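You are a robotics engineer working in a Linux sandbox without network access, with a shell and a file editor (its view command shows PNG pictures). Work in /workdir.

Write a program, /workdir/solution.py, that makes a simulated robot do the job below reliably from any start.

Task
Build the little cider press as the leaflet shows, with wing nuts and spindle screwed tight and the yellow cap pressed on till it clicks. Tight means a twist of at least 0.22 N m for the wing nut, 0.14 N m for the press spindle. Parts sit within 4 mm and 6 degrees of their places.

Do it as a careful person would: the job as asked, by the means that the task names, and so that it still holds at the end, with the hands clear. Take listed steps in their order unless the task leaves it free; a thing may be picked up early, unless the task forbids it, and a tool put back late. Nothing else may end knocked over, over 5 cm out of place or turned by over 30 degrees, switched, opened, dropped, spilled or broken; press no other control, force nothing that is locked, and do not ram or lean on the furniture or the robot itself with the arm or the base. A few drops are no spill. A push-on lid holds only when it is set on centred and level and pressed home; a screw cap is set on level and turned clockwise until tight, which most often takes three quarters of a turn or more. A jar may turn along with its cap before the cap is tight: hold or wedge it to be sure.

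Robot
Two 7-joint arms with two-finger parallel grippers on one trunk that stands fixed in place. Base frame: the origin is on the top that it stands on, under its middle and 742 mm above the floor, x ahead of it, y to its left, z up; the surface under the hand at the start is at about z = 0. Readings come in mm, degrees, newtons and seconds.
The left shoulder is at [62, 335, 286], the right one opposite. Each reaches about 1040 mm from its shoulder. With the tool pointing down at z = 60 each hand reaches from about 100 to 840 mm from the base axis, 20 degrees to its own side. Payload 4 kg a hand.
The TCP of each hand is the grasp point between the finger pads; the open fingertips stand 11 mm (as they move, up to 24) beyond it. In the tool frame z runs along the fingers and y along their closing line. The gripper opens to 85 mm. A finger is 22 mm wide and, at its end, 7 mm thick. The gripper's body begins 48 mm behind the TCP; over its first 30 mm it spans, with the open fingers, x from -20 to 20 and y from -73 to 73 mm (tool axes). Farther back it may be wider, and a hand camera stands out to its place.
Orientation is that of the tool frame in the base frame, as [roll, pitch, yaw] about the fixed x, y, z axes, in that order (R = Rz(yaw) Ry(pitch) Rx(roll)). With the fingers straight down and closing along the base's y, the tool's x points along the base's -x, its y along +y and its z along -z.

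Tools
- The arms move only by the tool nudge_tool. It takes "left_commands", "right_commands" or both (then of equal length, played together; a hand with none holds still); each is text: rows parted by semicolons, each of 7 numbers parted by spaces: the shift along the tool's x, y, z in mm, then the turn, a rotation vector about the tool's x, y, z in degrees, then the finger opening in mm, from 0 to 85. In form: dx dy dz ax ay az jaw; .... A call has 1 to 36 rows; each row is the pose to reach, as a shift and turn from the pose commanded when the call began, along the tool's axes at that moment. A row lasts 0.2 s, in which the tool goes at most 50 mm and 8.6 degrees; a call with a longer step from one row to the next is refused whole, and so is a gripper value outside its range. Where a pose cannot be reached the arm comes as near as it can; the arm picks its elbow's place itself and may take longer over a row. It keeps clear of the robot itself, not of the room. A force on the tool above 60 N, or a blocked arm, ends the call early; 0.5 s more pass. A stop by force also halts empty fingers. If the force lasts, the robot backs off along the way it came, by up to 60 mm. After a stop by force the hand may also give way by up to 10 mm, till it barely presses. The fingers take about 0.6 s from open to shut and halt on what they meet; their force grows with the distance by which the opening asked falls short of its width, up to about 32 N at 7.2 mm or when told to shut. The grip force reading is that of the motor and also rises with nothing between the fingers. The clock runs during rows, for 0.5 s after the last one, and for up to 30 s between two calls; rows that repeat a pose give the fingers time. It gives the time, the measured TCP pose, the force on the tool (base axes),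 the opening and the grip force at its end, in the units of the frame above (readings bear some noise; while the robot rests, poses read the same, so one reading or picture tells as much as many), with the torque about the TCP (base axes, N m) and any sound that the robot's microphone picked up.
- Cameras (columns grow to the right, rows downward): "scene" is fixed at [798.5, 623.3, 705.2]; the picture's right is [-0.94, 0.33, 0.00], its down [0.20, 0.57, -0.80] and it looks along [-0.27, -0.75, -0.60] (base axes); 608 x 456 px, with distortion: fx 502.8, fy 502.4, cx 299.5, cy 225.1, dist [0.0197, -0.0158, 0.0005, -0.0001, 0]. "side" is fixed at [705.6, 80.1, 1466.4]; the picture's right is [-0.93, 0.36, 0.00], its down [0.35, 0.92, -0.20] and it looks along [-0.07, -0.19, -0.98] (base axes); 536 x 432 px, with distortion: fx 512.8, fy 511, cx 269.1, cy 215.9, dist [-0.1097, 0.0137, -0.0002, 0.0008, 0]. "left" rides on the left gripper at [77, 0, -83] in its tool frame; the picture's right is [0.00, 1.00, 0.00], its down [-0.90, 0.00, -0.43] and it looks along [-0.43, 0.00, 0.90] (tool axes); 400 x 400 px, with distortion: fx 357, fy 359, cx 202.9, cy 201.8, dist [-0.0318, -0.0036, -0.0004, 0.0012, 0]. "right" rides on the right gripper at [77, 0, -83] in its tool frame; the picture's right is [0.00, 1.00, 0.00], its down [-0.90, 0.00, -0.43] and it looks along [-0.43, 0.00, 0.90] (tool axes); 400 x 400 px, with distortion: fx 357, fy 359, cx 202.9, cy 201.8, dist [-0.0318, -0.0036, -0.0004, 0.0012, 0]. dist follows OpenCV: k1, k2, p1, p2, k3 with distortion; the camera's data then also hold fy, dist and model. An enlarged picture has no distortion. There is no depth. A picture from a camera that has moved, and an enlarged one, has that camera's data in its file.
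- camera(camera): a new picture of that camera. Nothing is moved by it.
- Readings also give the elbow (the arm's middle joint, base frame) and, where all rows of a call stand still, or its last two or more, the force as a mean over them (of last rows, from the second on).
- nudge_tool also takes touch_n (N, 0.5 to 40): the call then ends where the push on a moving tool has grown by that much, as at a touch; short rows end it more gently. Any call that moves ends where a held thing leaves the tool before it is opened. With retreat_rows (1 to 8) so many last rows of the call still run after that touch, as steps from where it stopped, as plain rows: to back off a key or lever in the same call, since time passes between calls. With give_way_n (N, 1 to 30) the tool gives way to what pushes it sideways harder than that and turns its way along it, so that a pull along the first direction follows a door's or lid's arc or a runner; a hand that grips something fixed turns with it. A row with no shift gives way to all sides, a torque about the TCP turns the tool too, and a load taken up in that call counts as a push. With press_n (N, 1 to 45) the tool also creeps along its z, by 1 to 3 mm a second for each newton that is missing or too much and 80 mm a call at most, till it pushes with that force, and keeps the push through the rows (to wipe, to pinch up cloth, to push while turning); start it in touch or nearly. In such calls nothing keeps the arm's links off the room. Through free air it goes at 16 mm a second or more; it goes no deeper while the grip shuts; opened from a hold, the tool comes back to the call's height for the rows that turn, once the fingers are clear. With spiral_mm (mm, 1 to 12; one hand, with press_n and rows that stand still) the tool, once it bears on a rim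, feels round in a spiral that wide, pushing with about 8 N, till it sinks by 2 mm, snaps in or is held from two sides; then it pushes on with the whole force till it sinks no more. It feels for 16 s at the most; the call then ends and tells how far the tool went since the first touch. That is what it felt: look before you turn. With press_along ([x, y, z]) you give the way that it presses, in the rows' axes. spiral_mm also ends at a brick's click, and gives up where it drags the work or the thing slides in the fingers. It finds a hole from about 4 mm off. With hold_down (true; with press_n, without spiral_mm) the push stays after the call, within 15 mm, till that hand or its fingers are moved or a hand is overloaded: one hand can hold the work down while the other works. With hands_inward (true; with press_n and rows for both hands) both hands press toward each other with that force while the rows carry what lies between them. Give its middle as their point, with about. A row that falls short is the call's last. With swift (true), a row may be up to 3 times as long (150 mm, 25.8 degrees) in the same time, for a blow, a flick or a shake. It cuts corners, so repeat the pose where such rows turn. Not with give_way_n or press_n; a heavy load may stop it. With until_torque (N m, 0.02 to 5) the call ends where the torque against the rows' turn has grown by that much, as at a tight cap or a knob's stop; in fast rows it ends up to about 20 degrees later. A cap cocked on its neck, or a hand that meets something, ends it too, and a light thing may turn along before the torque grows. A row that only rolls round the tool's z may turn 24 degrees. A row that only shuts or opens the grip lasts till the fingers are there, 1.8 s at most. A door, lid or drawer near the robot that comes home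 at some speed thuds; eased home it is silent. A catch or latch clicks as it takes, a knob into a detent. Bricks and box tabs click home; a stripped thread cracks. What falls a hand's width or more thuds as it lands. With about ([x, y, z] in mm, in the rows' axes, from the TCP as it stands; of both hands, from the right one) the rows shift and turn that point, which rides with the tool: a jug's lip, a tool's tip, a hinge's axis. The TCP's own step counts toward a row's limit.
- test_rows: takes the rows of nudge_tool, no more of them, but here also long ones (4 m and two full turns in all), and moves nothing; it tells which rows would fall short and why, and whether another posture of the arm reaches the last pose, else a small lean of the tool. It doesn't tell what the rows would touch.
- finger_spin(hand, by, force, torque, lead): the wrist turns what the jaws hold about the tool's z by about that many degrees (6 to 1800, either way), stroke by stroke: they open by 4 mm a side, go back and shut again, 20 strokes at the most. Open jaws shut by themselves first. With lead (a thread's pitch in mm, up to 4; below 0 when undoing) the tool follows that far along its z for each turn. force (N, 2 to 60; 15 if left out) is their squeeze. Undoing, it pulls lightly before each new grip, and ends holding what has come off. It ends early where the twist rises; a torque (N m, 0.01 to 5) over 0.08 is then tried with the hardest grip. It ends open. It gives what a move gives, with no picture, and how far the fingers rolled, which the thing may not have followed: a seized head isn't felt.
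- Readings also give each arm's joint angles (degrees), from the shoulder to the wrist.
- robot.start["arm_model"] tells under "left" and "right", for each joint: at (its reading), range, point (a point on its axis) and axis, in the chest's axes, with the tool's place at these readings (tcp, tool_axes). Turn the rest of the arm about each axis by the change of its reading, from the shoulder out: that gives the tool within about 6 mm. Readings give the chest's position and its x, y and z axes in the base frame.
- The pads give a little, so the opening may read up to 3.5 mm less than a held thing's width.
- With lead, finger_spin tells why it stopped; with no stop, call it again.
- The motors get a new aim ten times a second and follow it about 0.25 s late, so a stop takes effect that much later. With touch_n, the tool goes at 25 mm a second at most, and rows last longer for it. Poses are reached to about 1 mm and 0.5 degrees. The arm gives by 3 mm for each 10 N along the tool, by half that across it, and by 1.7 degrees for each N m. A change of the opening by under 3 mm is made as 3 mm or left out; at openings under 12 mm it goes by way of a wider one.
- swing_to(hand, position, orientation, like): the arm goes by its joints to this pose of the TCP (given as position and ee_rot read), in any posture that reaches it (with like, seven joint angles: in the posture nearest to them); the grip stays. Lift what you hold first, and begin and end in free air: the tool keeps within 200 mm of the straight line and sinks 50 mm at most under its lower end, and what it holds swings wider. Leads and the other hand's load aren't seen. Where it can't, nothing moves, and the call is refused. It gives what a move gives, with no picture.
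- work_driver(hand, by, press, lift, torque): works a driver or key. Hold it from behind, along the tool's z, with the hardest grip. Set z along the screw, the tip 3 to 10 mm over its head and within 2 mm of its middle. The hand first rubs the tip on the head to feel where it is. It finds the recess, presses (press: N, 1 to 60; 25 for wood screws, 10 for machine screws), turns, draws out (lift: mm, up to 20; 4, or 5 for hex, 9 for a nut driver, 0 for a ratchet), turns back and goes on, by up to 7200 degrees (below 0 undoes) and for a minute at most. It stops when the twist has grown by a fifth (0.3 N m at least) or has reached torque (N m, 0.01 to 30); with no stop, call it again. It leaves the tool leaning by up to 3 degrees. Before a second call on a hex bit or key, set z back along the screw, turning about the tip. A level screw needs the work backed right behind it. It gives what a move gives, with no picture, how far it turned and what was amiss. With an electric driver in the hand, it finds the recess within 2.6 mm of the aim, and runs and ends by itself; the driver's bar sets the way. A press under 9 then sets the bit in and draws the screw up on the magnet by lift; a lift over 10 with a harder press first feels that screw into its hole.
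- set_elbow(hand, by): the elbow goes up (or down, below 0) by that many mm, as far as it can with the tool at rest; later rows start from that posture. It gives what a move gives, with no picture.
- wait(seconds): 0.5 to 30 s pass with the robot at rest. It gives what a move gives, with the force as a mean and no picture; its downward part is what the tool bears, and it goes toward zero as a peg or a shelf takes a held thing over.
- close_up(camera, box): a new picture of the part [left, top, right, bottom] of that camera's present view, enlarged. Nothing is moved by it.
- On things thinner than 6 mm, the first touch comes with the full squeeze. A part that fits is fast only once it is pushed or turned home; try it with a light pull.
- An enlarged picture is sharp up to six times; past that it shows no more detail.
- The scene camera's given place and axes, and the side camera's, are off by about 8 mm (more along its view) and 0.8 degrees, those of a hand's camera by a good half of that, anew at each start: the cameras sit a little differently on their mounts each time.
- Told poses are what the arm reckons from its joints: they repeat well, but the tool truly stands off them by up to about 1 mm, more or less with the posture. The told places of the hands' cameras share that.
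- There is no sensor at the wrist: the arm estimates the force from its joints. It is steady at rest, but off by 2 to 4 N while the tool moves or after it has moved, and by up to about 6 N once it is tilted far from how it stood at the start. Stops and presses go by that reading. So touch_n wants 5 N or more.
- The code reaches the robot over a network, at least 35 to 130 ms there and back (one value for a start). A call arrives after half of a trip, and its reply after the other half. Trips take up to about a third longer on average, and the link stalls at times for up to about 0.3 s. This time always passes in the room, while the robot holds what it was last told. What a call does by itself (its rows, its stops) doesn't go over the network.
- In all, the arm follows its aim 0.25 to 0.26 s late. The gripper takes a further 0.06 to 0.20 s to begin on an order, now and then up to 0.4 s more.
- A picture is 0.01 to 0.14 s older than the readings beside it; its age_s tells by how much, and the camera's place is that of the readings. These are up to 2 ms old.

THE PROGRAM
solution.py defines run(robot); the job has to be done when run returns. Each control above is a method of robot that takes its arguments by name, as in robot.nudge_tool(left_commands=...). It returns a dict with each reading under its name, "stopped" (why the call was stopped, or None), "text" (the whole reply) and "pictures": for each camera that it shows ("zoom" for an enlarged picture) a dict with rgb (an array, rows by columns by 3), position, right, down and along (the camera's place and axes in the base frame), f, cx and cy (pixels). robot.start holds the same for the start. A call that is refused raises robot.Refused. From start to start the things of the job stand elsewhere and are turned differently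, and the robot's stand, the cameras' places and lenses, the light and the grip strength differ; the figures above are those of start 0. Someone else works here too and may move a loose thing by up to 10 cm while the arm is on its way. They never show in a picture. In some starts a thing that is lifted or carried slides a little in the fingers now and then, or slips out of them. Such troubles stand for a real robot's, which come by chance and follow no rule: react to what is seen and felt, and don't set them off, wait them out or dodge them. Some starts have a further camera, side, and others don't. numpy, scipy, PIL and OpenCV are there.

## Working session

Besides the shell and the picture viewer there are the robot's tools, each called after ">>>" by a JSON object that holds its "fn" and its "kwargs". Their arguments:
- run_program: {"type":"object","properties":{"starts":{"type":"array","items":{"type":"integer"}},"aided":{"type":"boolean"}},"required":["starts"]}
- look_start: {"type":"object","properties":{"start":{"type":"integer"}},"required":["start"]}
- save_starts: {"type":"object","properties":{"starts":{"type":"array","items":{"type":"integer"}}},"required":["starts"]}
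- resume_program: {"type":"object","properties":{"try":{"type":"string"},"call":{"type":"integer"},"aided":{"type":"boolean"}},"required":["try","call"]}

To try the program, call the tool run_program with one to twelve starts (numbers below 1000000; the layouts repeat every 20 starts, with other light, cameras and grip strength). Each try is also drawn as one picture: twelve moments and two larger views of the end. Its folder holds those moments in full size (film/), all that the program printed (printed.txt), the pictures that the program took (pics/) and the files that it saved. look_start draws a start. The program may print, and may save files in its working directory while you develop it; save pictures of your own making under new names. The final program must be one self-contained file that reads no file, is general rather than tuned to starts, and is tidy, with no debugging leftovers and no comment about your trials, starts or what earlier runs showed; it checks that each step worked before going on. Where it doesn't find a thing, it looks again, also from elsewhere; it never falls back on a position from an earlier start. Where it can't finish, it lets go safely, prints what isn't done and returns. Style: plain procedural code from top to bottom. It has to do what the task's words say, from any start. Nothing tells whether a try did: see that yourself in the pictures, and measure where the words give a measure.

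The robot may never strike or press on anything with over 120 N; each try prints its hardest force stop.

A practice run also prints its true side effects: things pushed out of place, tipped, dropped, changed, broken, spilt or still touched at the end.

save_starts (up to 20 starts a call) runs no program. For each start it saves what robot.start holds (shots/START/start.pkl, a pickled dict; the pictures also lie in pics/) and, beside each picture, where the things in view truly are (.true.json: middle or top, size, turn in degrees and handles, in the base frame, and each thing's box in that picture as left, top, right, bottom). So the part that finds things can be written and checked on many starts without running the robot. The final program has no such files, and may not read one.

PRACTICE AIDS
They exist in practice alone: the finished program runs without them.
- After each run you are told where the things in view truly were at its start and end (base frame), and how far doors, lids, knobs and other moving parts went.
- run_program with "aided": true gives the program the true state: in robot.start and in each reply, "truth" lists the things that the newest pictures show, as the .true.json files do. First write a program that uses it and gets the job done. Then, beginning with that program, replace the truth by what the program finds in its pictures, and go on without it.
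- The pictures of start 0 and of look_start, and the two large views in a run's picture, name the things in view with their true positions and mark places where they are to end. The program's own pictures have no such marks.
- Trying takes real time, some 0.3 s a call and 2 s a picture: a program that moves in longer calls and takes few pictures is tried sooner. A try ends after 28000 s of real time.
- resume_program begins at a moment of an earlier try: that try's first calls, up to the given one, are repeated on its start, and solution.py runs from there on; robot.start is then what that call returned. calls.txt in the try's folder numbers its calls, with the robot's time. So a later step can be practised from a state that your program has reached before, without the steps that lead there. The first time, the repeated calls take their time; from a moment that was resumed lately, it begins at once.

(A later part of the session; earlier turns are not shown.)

View /workdir/runs/024_start18/film.png

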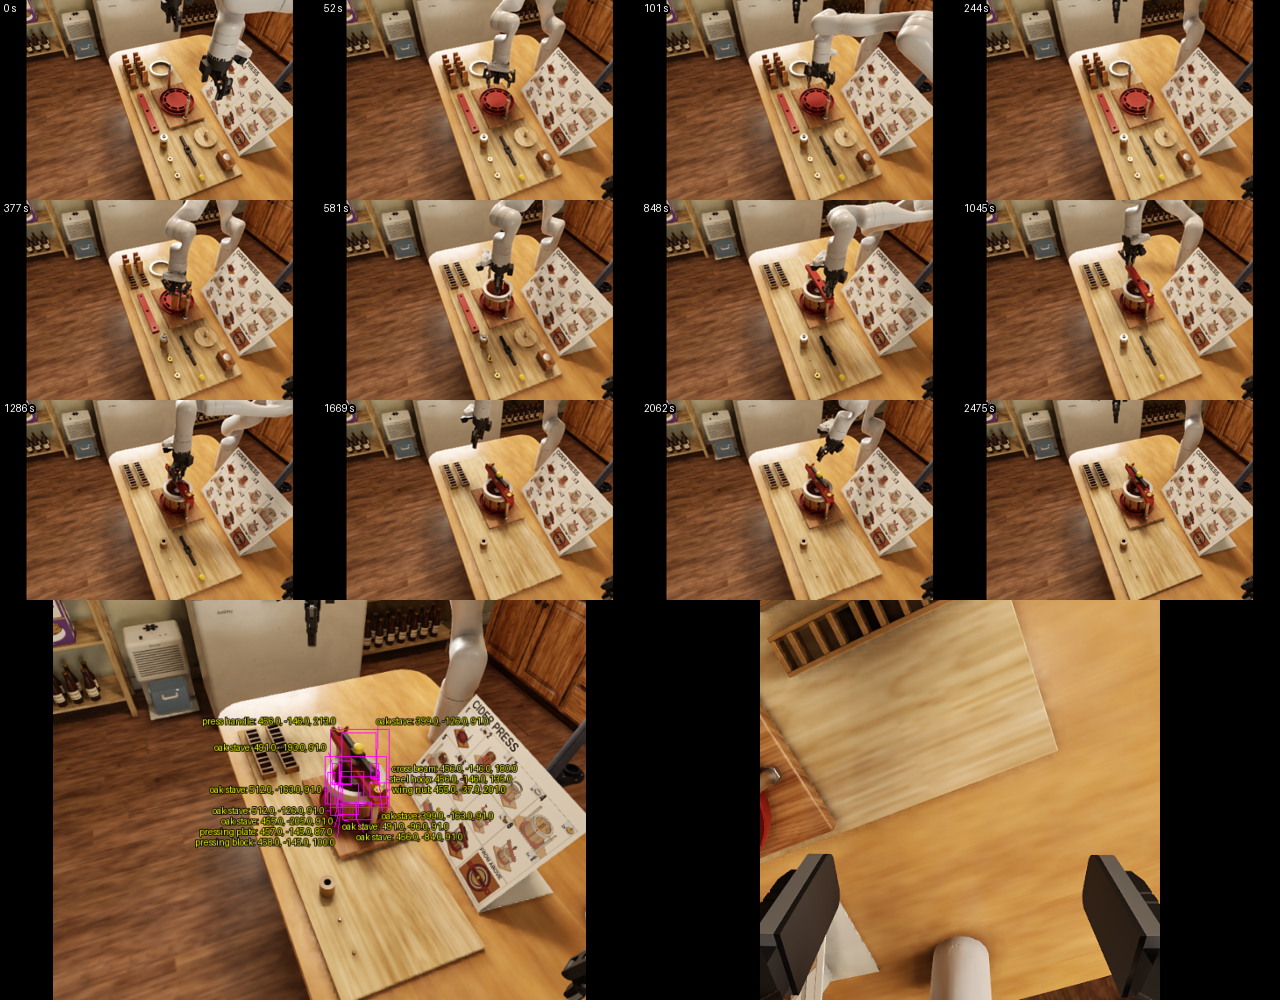

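```bash
cd /workdir; ls; ls runs | tail -20; wc -l src/*
```

```text
dev
old
pics
runs
shots
solution.py
src
start0
022_start2
022_start3
022_start4
022_start5
023_start10
023_start11
023_start12
023_start13
023_start14
023_start15
023_start8
023_start9
024_start12
024_start14
024_start16
024_start17
024_start18
024_start19
024_start8
024_start9
  133 src/10_head.py
  216 src/20_shapes.py
  218 src/30_vision.py
  288 src/40_motion.py
  261 src/50_find.py
  306 src/60_handle.py
  174 src/70_steps.py
 1596 total
```

```bash
cd /workdir; cat src/10_head.py src/20_shapes.py
```

```text
"""Builds the little cider press in the leaflet's order.

Poses are 4 x 4 matrices in the base frame, in mm. Parts are found by matching the edges of their
shapes in the hand cameras' pictures; those cameras are first calibrated on the press's own floor.
The press's frame has x through the posts and y pointing away from the robot.
"""
import contextlib
import functools
import itertools

import cv2
import numpy as np
from scipy.optimize import least_squares
from scipy.spatial import ConvexHull
from scipy.spatial.distance import cdist
from scipy.spatial.transform import Rotation

inv = np.linalg.inv
norm = np.linalg.norm

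HANDS = ("left", "right")
SHOULDER = {"left": np.array([62.0, 335.0, 286.0]), "right": np.array([62.0, -335.0, 286.0])}
PARK = {"left": (440.0, 490.0, 335.0), "right": (440.0, -490.0, 335.0)}
UPPER_ARM, FOREARM, HAND_LENGTH, REACH, STEEPEST_LEAN = 421.0, 314.0, 310.0, 722.0, 57.0
BARRED = 1000
MOST_SEARCHES = 36

# Heights above the table, and radii about the press's axis.
BOARD, FLOOR, SHOULDERS, BEAM_TOP, POST_TOP, LEAFLET_TOP = 12.0, 58.0, 170.0, 190.0, 204.0, 285.0
STAVE_RADIUS, POST_RADIUS, HOOP_RADIUS = 60.0, 108.0, 65.0

# The parts in the leaflet's order: how many there are, the height of the underside when it is home, how far
# above that the part first meets the press (mouth), and how far down it must be before it is let go (rest).
PARTS = {name: dict(zip(("count", "home", "mouth", "rest"), values)) for name, values in {
    "stave": (10, 38, 20, 16),
    "hoop": (1, 123.3, 20, 15),
    "plate": (1, FLOOR, 89, 4),
    "block": (1, 72, 44, 4),
    "beam": (1, SHOULDERS, 34, 4),
    "nut": (2, BEAM_TOP, 14, 11.5),
    "spindle": (1, 134.5, 55.5, 14),
    "handle": (1, 206, 24, 4),
    "cap": (1, 220.2, 10, 6),
}.items()}

# Where the fingers can pinch a part, the best way first: the yaw across the pinch, the width, the opening to come
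# with, the fingertips' height, and the faces that the pads meet (half their length, 0 if round; bottom; top).
PINCHES = {name: [dict(zip(("yaw", "width", "opening", "hold", "length", "low", "high"), way)) for way in ways] for name, ways in {
    "stave": [(90, 30, 46, 93, 6, 0, 105), (0, 12, 28, 93, 15, 0, 105)],
    "hoop": [(0, 15, 40, 11, 8, 0, 23)],
    "plate": [(0, 16, 44, 36, 0, 12, 54)],
    "block": [(0, 40, 64, 34, 34, 0, 53), (90, 68, 84, 34, 20, 0, 53)],
    "beam": [(0, 34, 60, 3, 128, 0, 20)],
    "nut": [(0, 20, 44, 2.5, 1, 0, 11), (90, 43, 60, 9, 1.5, 10, 21), (69, 42, 58, 1, 2, 13, 21), (111, 42, 58, 1, 2, 13, 21)],
    "spindle": [(0, 32, 58, 59.5, 0, 55.5, 71.5)],
    "handle": [(0, 24, 50, 2.5, 16, 0, 14)],
    "cap": [(0, 22, 48, 2, 0, 0, 13)],
}.items()}
REVERSIBLE = ("stave", "beam", "handle")

# The tilts and spins at which the small parts come to rest. On its side, a nut has one wing tip on the ground.
RESTS = {"nut": ((0, 0), (90, 69), (90, 111), (180, 0)), "cap": ((0, 0), (90, 0), (180, 0))}

# For screwing: the thread's lead, the opening between strokes, the twist in N m that ends the fast strokes,
# and when it is tight, as counts of last readings with their mean.
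THREADS = {"nut": (1.5, 62, 0.35, ((1, 0.65), (2, 0.45))), "spindle": (1.75, 46, 0.28, ((1, 0.85), (6, 0.24), (12, 0.19)))}

state = {}


class Trouble(Exception):
    """A step did not work."""


# ---------------------------------------------------------------- poses

def pose(x=0.0, y=0.0, z=0.0, yaw=0.0, pitch=0.0, roll=0.0):
    angles = np.radians([yaw, pitch, roll])
    (cy, cp, cr), (sy, sp, sr) = np.cos(angles), np.sin(angles)
    return np.array([[cy * cp, cy * sp * sr - sy * cr, cy * sp * cr + sy * sr, x],
                     [sy * cp, sy * sp * sr + cy * cr, sy * sp * cr - cy * sr, y],
                     [-sp, cp * sr, cp * cr, z],
                     [0, 0, 0, 1]])


def twist(six):
    """The pose given by a shift and a rotation vector in degrees."""
    matrix = np.eye(4)
    matrix[:3, :3] = cv2.Rodrigues(np.radians(six[3:]))[0]
    matrix[:3, 3] = six[:3]
    return matrix


def six_of(matrix):
    return np.r_[matrix[:3, 3], Rotation.from_matrix(matrix[:3, :3]).as_rotvec(degrees=True)]


def angle_between(a, b):
    return np.degrees(np.arccos(np.clip(a @ b / (norm(a) * norm(b) + 1e-9), -1, 1)))


def yaw_of(matrix):
    return np.degrees(np.arctan2(-matrix[0, 1], matrix[1, 1]))


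def tilt_of(matrix):
    return np.degrees(np.arccos(np.clip(matrix[2, 2], -1, 1)))


def wrapped(angle, period=360.0):
    return (angle + period / 2) % period - period / 2


def moved(matrix, points):
    return points @ matrix[:3, :3].T + matrix[:3, 3]


def raised(matrix, height):
    return pose(z=height) @ matrix


def gap(a, b):
    """The level distance between two poses."""
    return norm(a[:2, 3] - b[:2, 3])


def downward(x, y, z, yaw):
    """A tool pose with the fingers straight down and the camera on the side that yaw points to."""
    return pose(x, y, z, yaw, roll=180)


def heading(tool):
    return wrapped(yaw_of(tool) + 180)
# ---------------------------------------------------------------- shapes
# A shape has convex solids, and marks: edges drawn on faces that look up. Its origin is the middle
# of its underside. An edge point is a row of its place, its direction and its two faces' normals.
# A list of things holds pairs of shape and pose.

def line(a, b, spacing=3.0):
    a, b = np.array(a, float), np.array(b, float)
    count = max(1, round(norm(b - a) / spacing))
    return np.array([[*a + (b - a) * (k + 0.5) / count, *(b - a) / norm(b - a), 0, 0, 1, 0, 0, 0] for k in range(count)])


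def outline(corners, spacing=3.0):
    return np.vstack([line(a, b, spacing) for a, b in zip(corners, np.roll(corners, -1, axis=0))])


def circle(radius, z, x=0.0, sides=None, start=0.0):
    sides = sides or int(np.clip(2 * radius, 24, 72))
    angles = np.radians(start + 360 * np.arange(sides) / sides)
    radius = radius * (1 + 3.3 / sides ** 2) if sides > 12 else radius
    return np.c_[x + radius * np.cos(angles), radius * np.sin(angles), np.full(sides, z)]


def oblong(length, width, z, x=0.0, y=0.0):
    return np.array([[x + a * length / 2, y + b * width / 2, z] for a, b in ((1, 1), (-1, 1), (-1, -1), (1, -1))])


def solid(corners, spacing=3.0):
    corners = np.array(corners, float)
    hull = ConvexHull(corners)
    rows = []
    for face, neighbours in enumerate(hull.neighbors):
        for k, other in enumerate(neighbours):
            first, second = hull.equations[[face, other], :3]
            if other > face and first @ second < 0.99999:
                a, b = corners[np.delete(hull.simplices[face], k)]
                rows += [[*row[:6], *first, *second] for row in line(a, b, spacing)]
    return {"planes": np.unique(hull.equations.round(5), axis=0), "edges": np.array(rows), "corners": corners}


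def box(length, width, low, high, x=0.0, y=0.0, spacing=3.0):
    return solid(np.r_[oblong(length, width, low, x, y), oblong(length, width, high, x, y)], spacing)


def turned(*profile, x=0.0, spacing=3.0, sides=None):
    """A round solid from pairs of radius and height."""
    sides = sides or int(np.clip(2 * profile[0][0], 24, 72))
    return solid(np.vstack([circle(radius, z, x, sides) for radius, z in profile]), spacing)


def shape(solids, marks=(), period=0):
    """period is the turn after which it looks the same, 0 for a round thing."""
    edges = np.vstack([*marks] + [part["edges"] for part in solids])
    points = np.vstack([edges[:, :3]] + [part["corners"] for part in solids])
    middle = (points.min(axis=0) + points.max(axis=0)) / 2
    points = points[np.unique(np.floor(points / 2.5), axis=0, return_index=True)[1]]
    return {"solids": solids, "edges": edges, "points": points, "period": period,
            "height": 2 * middle[2], "middle": middle, "radius": norm(points - middle, axis=1).max()}


def wing(side):
    return solid([[side * x, y, z] for x, z in ((9, 2.5), (19.5, 7.5), (21.8, 20), (16, 22), (9, 11)) for y in (-1.7, 1.7)], 2)


def decagon(apothem):
    return outline(circle(apothem / np.cos(np.pi / 10), FLOOR - 0.3, sides=10, start=18), 8)


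STRIPES = [outline(oblong(80, 2.45, FLOOR, y=15 * k), 8) for k in range(-2, 3)]
SHAPES = {
    "stripes": shape([], STRIPES, 180),
    "sockets": shape([], STRIPES + [decagon(53.5), decagon(70), outline(circle(88.5, 51), 8)], 180),
    "base": shape([box(268, 196, BOARD, 27, spacing=8), turned((88, 27), (88, 51), spacing=12, sides=24),
                   turned((72, 51), (72, FLOOR), spacing=12, sides=20)]
                  + [turned(*profile, x=x, spacing=6, sides=12) for x in (-POST_RADIUS, POST_RADIUS)
                     for profile in (((8, 27), (8, SHOULDERS)), ((5, SHOULDERS), (5, POST_TOP)))]),
    "table": shape([box(3000, 3000, -50, 0, spacing=3000), box(860, 320, -50, BOARD, y=50, spacing=3000)]),
    "leaflet's space": shape([solid(np.r_[oblong(640, 300, 0, y=-280), oblong(640, 215, 285, y=-322)], 40)],
                             [line((-320, -130 - 0.3 * z, z), (320, -130 - 0.3 * z, z), 30) for z in range(45, 286, 60)]
                             + [line((-320, y, 285), (320, y, 285), 40) for y in range(-415, -215, 40)]),
    "leaflet": shape([], [outline(np.array([[210, 0, 2], [-210, 0, 2], [-210, -143, 265], [210, -143, 265]]), 8)]),
    "leaflet's wall": shape([solid([[x, y, z] for x in (-212, 212) for y, z in ((2, 0), (-143, 270), (-160, 0))], 15)],
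                            [line((-212, -0.53 * z, z), (212, -0.53 * z, z), 25) for z in range(30, 270, 40)]),
    "stave": shape([solid(np.vstack([oblong(30, width, z) for width, z in ((8, 0), (12, 2), (12, 103), (8, 105))]), 4)],
                   period=180),
    "stave's stand": shape([box(44, 46, 0, 15, spacing=8)]),
    "hoop": shape([turned((75, 0), (71.5, 23), spacing=6)], [outline(circle(57.8, 23), 6)]),
    "hoop's wall": shape([solid(moved(pose(yaw=yaw), np.r_[oblong(14, 34, 0, 65), oblong(14, 34, 23, 65)]), 9)
                          for yaw in range(0, 360, 30)]),
    "plate": shape([turned((52, 0), (52, 12), spacing=5), turned((8, 12), (8, 54), (5, 58))]),
    "block": shape([box(68, 40, 0, 53.5, spacing=5), turned((15, 53.5), (15, 55.5))], period=180),
    "beam": shape([box(256, 34, 0, 20, spacing=6)],
                  [outline(circle(r, 20, x)) for r, x in ((5.35, -POST_RADIUS), (6.75, 0), (5.35, POST_RADIUS))], 180),
    "nut": shape([turned((10, 0), (10, 11.3)), wing(1), wing(-1)], [outline(circle(5.3, 11.3))], 180),
    "spindle": shape([turned((6, 0), (6, 55.5)), turned((15.9, 55.5), (15.9, 71.5)), box(11.8, 11.8, 71.5, 85.7, spacing=2),
                      turned((4, 85.7), (4, 94.2), (2.8, 95.4))], period=90),
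    "spindle's stand": shape([turned((18, 0), (18, 40), spacing=8)]),
    "handle": shape([box(32, 24, 0, 14, spacing=2.5), box(59, 13, 1, 12, 45.5, spacing=6), box(59, 13, 1, 12, -45.5, spacing=6)],
                    [outline(oblong(13.4, 13.4, 14), 2.5)], 180),
    "cap": shape([turned((11, 0), (11, 13), (6.3, 16.3), (3, 17))]),
}


def body_of(name):
    """The shape that a part has as an obstacle."""
    return SHAPES.get(name + "'s wall", SHAPES[name])


def middle_of(name, place):
    return moved(place, SHAPES[name]["middle"])


def upended(name, place):
    return place @ pose(z=SHAPES[name]["height"], roll=180)


def lowest(name, place):
    return moved(place, SHAPES[name]["points"])[:, 2].min()


def fingertips(width):
    """How far the fingertips stand beyond the TCP at this opening."""
    return -32.6 + np.sqrt(57.0 ** 2 - (width / 2 - 5.6) ** 2)


def finger_shape(width):
    """What the fingers and their links may hide from the camera, in the tool frame."""
    tip, solids = fingertips(width), []
    for side in (-1, 1):
        solids.append(box(24, 10, tip - 40, tip + 1, y=side * (width / 2 + 4.2), spacing=99))
        solids.append(solid(np.r_[oblong(28, 16, tip - 20, y=side * (width / 2 + 8)),
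                                  oblong(44, 80, tip - 50, y=side * (width / 2 + 38)),
                                  oblong(44, 80, tip - 90, y=side * (width / 2 + 38))], 99))
    return shape(solids)


@functools.cache
def hand_shape(width, opening):
    """The room that the hand, its camera and the wrist take while the fingers go from a width to an opening."""
    tip, travel_each = fingertips(width), (opening - width) / 2 - 2
    middle, knuckle = width / 2 + 2 + travel_each / 2, max(30, opening / 2 + 12)
    solids = [solid(np.r_[oblong(40, 2 * knuckle + 40, -48), oblong(40, 146, -78)], 9),
              box(168, 90, -200, -75, 16, spacing=15), turned((52, -370), (52, -200), spacing=25, sides=12)]
    for side in (-1, 1):
        solids.append(box(22, 7.5 + travel_each, tip - 20, tip, y=side * (middle + 3.75), spacing=4))
        solids.append(solid(np.r_[oblong(22, 14 + travel_each, tip - 20, y=side * (middle + 7)),
                                  oblong(40, 40, -48, y=side * knuckle)], 9))
    return shape(solids)


def lowest_of_hand(tool, width=12):
    return moved(tool, hand_shape(width, 85)["points"])[:, 2].min()


def distance_from(thing, points):
    """About the least distance of points in its own frame from a thing; below 0 if one lies inside."""
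    points = points[norm(points - thing["middle"], axis=1) < thing["radius"] + 15]
    return min((points @ part["planes"][:, :3].T + part["planes"][:, 3]).max(axis=1).min(initial=15) for part in thing["solids"])


def clearance(thing, place, things):
    """About the least distance between a thing and others, up to 15 mm."""
    least = 15.0
    for other, at in things:
        relative = inv(at) @ place
        if norm(moved(relative, thing["middle"]) - other["middle"]) < thing["radius"] + other["radius"] + 15:
            least = min(least, distance_from(other, moved(relative, thing["points"])),
                        distance_from(thing, moved(inv(relative), other["points"])))
    return least


def hidden(points, eye, things):
    """Which points the things hide from the eye."""
    result = np.zeros(len(points), bool)
    rays = (points - eye) / norm(points - eye, axis=1, keepdims=True)
    for thing, place in things:
        centre = moved(place, thing["middle"]) - eye
        near = ~result & (centre @ centre - (rays @ centre) ** 2 < thing["radius"] ** 2)
        local, source = moved(inv(place), points[near]), moved(inv(place), eye)
        for part in thing["solids"] if near.any() else ():
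            normals, offsets = part["planes"][:, :3], part["planes"][:, 3] + 0.3
            start, end = local @ normals.T + offsets, normals @ source + offsets
            cross = start / (start - end + 1e-9)
            enter = np.where(start > 0, np.where(end > 0, 2, cross), 0).max(axis=1)
            leave = np.where((end > 0) & (start <= 0), cross, 1).min(axis=1)
            result[near] |= enter < leave
    return result


def is_sharp(edges):
    return np.sum(edges[:, 6:9] * edges[:, 9:], axis=1) < 0.9


def visible_edges(thing, place, view, others=()):
    """The edge points of a thing, in its own frame, that show in the view."""
    edges = thing["edges"]
    to_eye = moved(inv(place), view["pose"][:3, 3]) - edges[:, :3]
    first, second = (np.sum(edges[:, k:k + 3] * to_eye, axis=1) > 0 for k in (6, 9))
    edges = edges[(first != second) | (first & is_sharp(edges))]
    points = moved(place, edges[:, :3])
    shown = in_picture(view, project(view, points))
    edges, points = edges[shown], points[shown]
    return edges[~hidden(points, view["pose"][:3, 3], [(thing, place), *view["fingers"], *others])]


def top_edges(thing, place):
    """Two sets of the edge points that show from above, running across each other, with their directions' angles."""
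    edges, up = thing["edges"], place[2, :3]
    first, second = edges[:, 6:9] @ up, edges[:, 9:] @ up
    shown = np.where(is_sharp(edges), np.maximum(first, second) > 0.5, (first > 0) != (second > 0))
    edges = edges[shown & (np.abs(edges[:, 3:6] @ up) < (0.8 if thing["solids"] else 0.9))]
    edges = edges[~hidden(edges[:, :3] + 0.5 * up, 1e5 * up, [(thing, np.eye(4))])]
    along = edges[:, 3:6] @ place[:2, :3].T
    angles = np.arctan2(along[:, 1], along[:, 0])
    lengthwise = np.cos(2 * angles - np.angle(np.exp(2j * angles).sum())) > 0
    rows = np.c_[moved(place, edges[:, :3]), np.degrees(angles)]
    return [group[np.linspace(0, len(group) - 1, min(len(group), 32)).astype(int)] for group in (rows[lengthwise], rows[~lengthwise])]
```

```bash
cd /workdir; cat src/30_vision.py
```

```text
# ---------------------------------------------------------------- pictures

def project(view, points):
    local = (points - view["pose"][:3, 3]) @ view["pose"][:3, :3]
    return view["f"] * local[..., :2] / np.maximum(local[..., 2:], 1) + view["centre"]


def in_picture(view, pixels):
    return np.all((pixels > 3) & (pixels < np.array(view["image"].shape[1::-1]) - 4), axis=-1)


def sample(image, pixels):
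    pixels = pixels.astype(np.float32)
    return cv2.remap(image, pixels[..., 0], pixels[..., 1], cv2.INTER_LINEAR, borderMode=cv2.BORDER_REPLICATE)


def make_view(picture):
    camera = np.eye(4)
    camera[:3, :3] = Rotation.from_matrix(np.array([picture["right"], picture["down"], picture["along"]]).T).as_matrix()
    camera[:3, 3] = picture["position"]
    image = 60 * np.log(cv2.GaussianBlur(picture["rgb"].astype(np.float32), (0, 0), 0.8) + 40)
    return {"pose": camera, "f": picture["f"], "centre": np.array([picture["cx"], picture["cy"]]),
            "rgb": picture["rgb"], "image": image, "fingers": [], "slant": 1.1}


def edge_field(image, blur):
    """Two channels per pixel, the cosine and sine of twice the edge's normal angle; 0 where there is no edge."""
    gx, gy = (cv2.Sobel(image, -1, dx, 1 - dx, scale=0.125) for dx in (1, 0))
    energy = np.sum(gx * gx + gy * gy, axis=2)
    field = np.dstack([np.sum(gx * gx - gy * gy, axis=2), np.sum(2 * gx * gy, axis=2)])
    nearby = cv2.GaussianBlur(energy, (0, 0), 2.5)
    return cv2.GaussianBlur(field / (0.5 * energy + 0.5 * nearby + 3.0)[..., None], (0, 0), blur)


def picture_edges(view, place, edges):
    """Pixels and unit normals of edge points; place may be a stack of poses."""
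    turn = np.swapaxes(place[..., :3, :3], -1, -2)
    points = edges[:, :3] @ turn + place[..., None, :3, 3]
    pixels = project(view, points)
    along = project(view, points + 0.1 * edges[:, 3:6] @ turn) - pixels
    return pixels, along[..., ::-1] * [-1, 1] / (norm(along, axis=-1, keepdims=True) + 1e-9)


def agreement(view, places, edges, blur=0.8):
    """How well edges lie on the picture's edges at each of the places: near 1 if they do, near 0 if not."""
    if len(edges) == 0:
        return np.zeros((len(places), 1))
    if ("field", blur) not in view:
        view["field", blur] = edge_field(view["image"], blur)
    pixels, normals = picture_edges(view, places, edges)
    field, nx, ny = sample(view["field", blur], pixels), normals[..., 0], normals[..., 1]
    return (field[..., 0] * (nx * nx - ny * ny) + field[..., 1] * 2 * nx * ny) * in_picture(view, pixels)


def match_quality(views, thing, place, others=()):
    """How well the views show a thing at a place, weighted to the direction in which they show it worst."""
    merit, weight = 0.0, 1e-6
    for view in views:
        edges = visible_edges(thing, place, view, others)
        values, normals = agreement(view, place[None], edges)[0], picture_edges(view, place, edges)[1]
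        if len(edges):
            shares = (normals @ circle(1, 0, sides=12)[:6, :2].T) ** 2
            merit += 0.4 * values.sum() + 0.6 * len(edges) * np.min(values @ shares / (shares.sum(axis=0) + 1))
        weight += max(len(edges), 0.4 * len(visible_edges(thing, place, view)) if others else 0)
    return merit / max(weight, 25)


def mottling(views, thing, place, others):
    """How much the colour varies inside a thing's outline."""
    points = moved(place, thing["middle"] + np.vstack([(thing["points"] - thing["middle"]) * share for share in (0.2, 0.6)]))
    spreads = []
    for view in views:
        pixels = project(view, points)
        pixels = pixels[in_picture(view, pixels) & ~hidden(points, view["pose"][:3, 3], view["fingers"] + others)]
        if len(pixels) > 10:
            colours = sample(view["image"], pixels[None])[0]
            spreads.append(norm(colours - np.median(colours, axis=0), axis=1).mean())
    return np.median(spreads or [0])


def edge_matches(view, thing, place, reach, others=()):
    """For each visible edge point, the nearest strong picture edge within reach mm."""
    edges = visible_edges(thing, place, view, others)
    if len(edges) == 0:
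        return np.zeros((0, 3)), np.zeros((0, 2)), np.zeros((0, 2)), np.zeros(0)
    pixels, normals = picture_edges(view, place, edges)
    scale = view["f"] / norm(moved(place, edges[:, :3]) - view["pose"][:3, 3], axis=1)
    span = max(2.0, reach * scale.mean())
    steps = np.arange(-np.ceil(span) - 1, np.ceil(span) + 1.01, 0.5)
    grid = pixels[:, None] + normals[:, None] * steps[:, None]
    profile = np.mean([sample(view["image"], grid + k * (normals[:, ::-1] * [1, -1])[:, None]) for k in range(-2, 3)], axis=0)
    slope = norm(profile[:, 2:] - profile[:, :-2], axis=2)
    before, here, after, steps = slope[:, :-2], slope[:, 1:-1], slope[:, 2:], steps[2:-2]
    merit = np.sqrt(here) * (here >= np.maximum(before, after)) * np.exp(-(steps / span) ** 2)
    best = np.arange(len(edges)), merit.argmax(axis=1)
    offset = steps[best[1]] + 0.25 * (after[best] - before[best]) / (2 * here[best] - before[best] - after[best] + 1e-6)
    good = (merit[best] > 0) & (here[best] > 1.0)
    weight = np.minimum(here[best] / 4, 1) / scale
    return edges[good, :3], (pixels + normals * offset[:, None])[good], normals[good], weight[good]


def misfit(view, place, matches):
    """About the distances in mm between edge points and the picture edges matched to them."""
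    points, pixels, normals, weight = matches
    return np.sum((project(view, moved(place, points)) - pixels) * normals, axis=1) * weight


def fit(views, thing, place, freedom, reaches=(2.5, 1.5, 1.0, 0.7), others=(), pivot=None):
    """Refines a pose. freedom is how far it may be off along and about the axes of the pivot, a pose that by default
    is level and at the thing's middle. A solid thing may also look a little larger or smaller than its shape."""
    pivot = pose(*moved(place, thing["middle"])) if pivot is None else pivot
    rest, change = inv(pivot) @ place, np.zeros(7)

    def placed(values, swell=0.012 * bool(thing["solids"])):
        size = np.diag([1 + swell * values[6]] * 3 + [1])
        size[:3, 3] = -swell * values[6] * thing["middle"]
        return pivot @ twist(values[:6] * freedom) @ rest @ size

    for reach in reaches:
        matches = [edge_matches(view, thing, placed(change), reach, others) for view in views]
        for _ in range(4):
            errors = np.array([np.concatenate([misfit(view, trial, found) for view, found in zip(views, matches)])
                               for trial in map(placed, change + np.r_[np.zeros((1, 7)), 0.001 * np.eye(7)])])
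            slopes = (errors[1:] - errors[0]) / 0.001
            weights = 1 / (1 + (errors[0] / (0.25 * reach)) ** 2) / 0.6 ** 2
            change -= np.linalg.solve(slopes * weights @ slopes.T + np.eye(7), slopes * weights @ errors[0] + change)
    return placed(change, 0), match_quality(views, thing, placed(change), others)


def best_fit(views, thing, starts, freedom, **options):
    return max((fit(views, thing, start, freedom, **options) for start in starts), key=lambda found: found[1], default=(None, 0))


def hidden_cells(grid, eye, things):
    coarse = grid[1::3, 1::3]
    behind = hidden(coarse.reshape(-1, 3), eye, things).reshape(coarse.shape[:2])
    return cv2.resize(behind.astype(np.uint8), grid.shape[1::-1], interpolation=cv2.INTER_NEAREST_EXACT) > 0


def level_field(views, grid, others):
    """How clearly the views show an edge at each point of a level grid, for 12 directions; up to about 200."""
    total, count = np.zeros(grid.shape[:2] + (2,), np.float32), np.full(grid.shape[:2], 0.4, np.float32)
    for view in views:
        pixels, eye = project(view, grid), view["pose"][:3, 3]
        shown = in_picture(view, pixels) & (norm(grid[..., :2] - eye[:2], axis=2) < view["slant"] * (eye[2] - grid[..., 2]))
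        if shown.any():
            cell = norm(grid[0, 1] - grid[0, 0]) * view["f"] / norm(grid[shown].mean(axis=0) - eye)
            shown &= ~hidden_cells(grid, eye, view["fingers"])
            image = cv2.GaussianBlur(view["image"], (0, 0), 0.4 * cell) if cell > 1.5 else view["image"]
            total += edge_field(sample(image, pixels), 0.7) * (shown & ~hidden_cells(grid, eye, others))[..., None]
            count += shown
    return np.moveaxis(total @ circle(-200, 0, sides=12)[:, :2].T.astype(np.float32), 2, 0) / count


def sweep(views, thing, turns, area, spans, step, rise=0.0, most=1, others=(), apart=None):
    """The poses at which a thing's outlines from above show best. turns lists pairs of a pose about the area's
    origin and yaws to add to it; each is tried within the spans along the area's x and y, and up to rise higher."""
    layer = step * (2 if rise else 1)
    outlines = [top_edges(thing, base) for base, _ in turns]
    points = np.vstack([group for groups in outlines for group in groups])
    margin, low = int(norm(points[:, :2], axis=1).max() / step) + 2, points[:, 2].min()
    levels, rows, columns = int(rise / layer) + 1, 2 * int(spans[1] / step) + 1, 2 * int(spans[0] / step) + 1
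    xs, ys = (step * (np.arange(cells + 2 * margin) - cells // 2 - margin) for cells in (columns, rows))
    needed = np.unique(np.unique(np.round((points[:, 2] - low) / layer)).astype(int)[:, None] + np.arange(levels))
    volume = np.zeros((needed[-1] + 1, 12, len(ys), len(xs)), np.int16)
    for k in needed:
        volume[k] = level_field(views, moved(area, np.dstack(np.broadcast_arrays(xs[None], ys[:, None], low + k * layer))), others)
    best, choice, tried = np.full((levels, rows, columns), -999, np.float32), np.zeros((levels, rows, columns), int), []
    for (base, yaws), groups in zip(turns, outlines):
        for yaw in yaws if all(map(len, groups)) else ():
            means = []
            for group in groups:
                cells = np.c_[moved(pose(yaw=yaw), group[:, :3])[:, :2] / step + margin, (group[:, 2] - low) / layer,
                              (group[:, 3] + yaw) / 15]
                total = np.zeros(best.shape, np.int16)
                for column, row, k, direction in np.round(cells).astype(int).tolist():
                    total += volume[k:k + levels, direction % 12, row:row + rows, column:column + columns]
                means.append(total / np.float32(len(group) + 2))
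            score = 3 * np.minimum(*means) + means[0] + means[1]
            choice[score > best] = len(tried)
            np.maximum(best, score, out=best)
            tried.append(pose(yaw=yaw) @ base)
    found = []
    for _ in range(most if tried else 0):
        level, row, column = np.unravel_index(best.argmax(), best.shape)
        found.append(area @ pose(xs[column + margin], ys[row + margin], level * layer) @ tried[choice[level, row, column]])
        cv2.circle(best[level], (int(column), int(row)), int(min(apart or max(9, thing["radius"] / 4), spans[0] / 3) / step), -999, -1)
    return found


def angle_step(reach, step):
    return np.clip(np.degrees(1.5 * step / reach), 1, 15)


def upright_turns(thing, z, step):
    return [(pose(z=z), np.arange(0, thing["period"] or 1, angle_step(np.abs(thing["points"][:, :2]).max(), step)))]


def resting_turns(name, heights):
    """The ways in which a small part can rest on something flat at these heights."""
    bases = [pose(pitch=tilt) @ pose(yaw=spin) for tilt, spin in RESTS[name]]
    return [(raised(base, z - lowest(name, base)), np.arange(0, 360 if abs(base[2, 2]) < 0.5 else SHAPES[name]["period"] or 1, 6))
            for base in bases for z in heights]


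def any_turns(name, z, step):
    """All the ways in which a part may be turned, with its lowest point at height z."""
    thing, turns = SHAPES[name], []
    on_end = pose(pitch=90 * (name in ("beam", "handle"))) @ pose(*-thing["middle"])
    girth = np.abs(moved(on_end, thing["points"])[:, :2]).max()
    spins = np.linspace(0, thing["period"], 2 * int(thing["period"] / angle_step(girth, step) / 3) or 1, endpoint=False)
    pitch = 90 / round(90 / max(2.5, angle_step(thing["radius"], step)))
    for tilt in np.arange(0, 90.1 if name in REVERSIBLE else 180.1, pitch):
        yaws = np.linspace(0, 360, int(360 * np.sin(np.radians(tilt)) / pitch) + 1, endpoint=False)
        for spin in spins:
            base = pose(pitch=tilt) @ pose(yaw=spin) @ on_end
            turns.append((raised(base, z - lowest(name, base)), yaws))
    return turns
```

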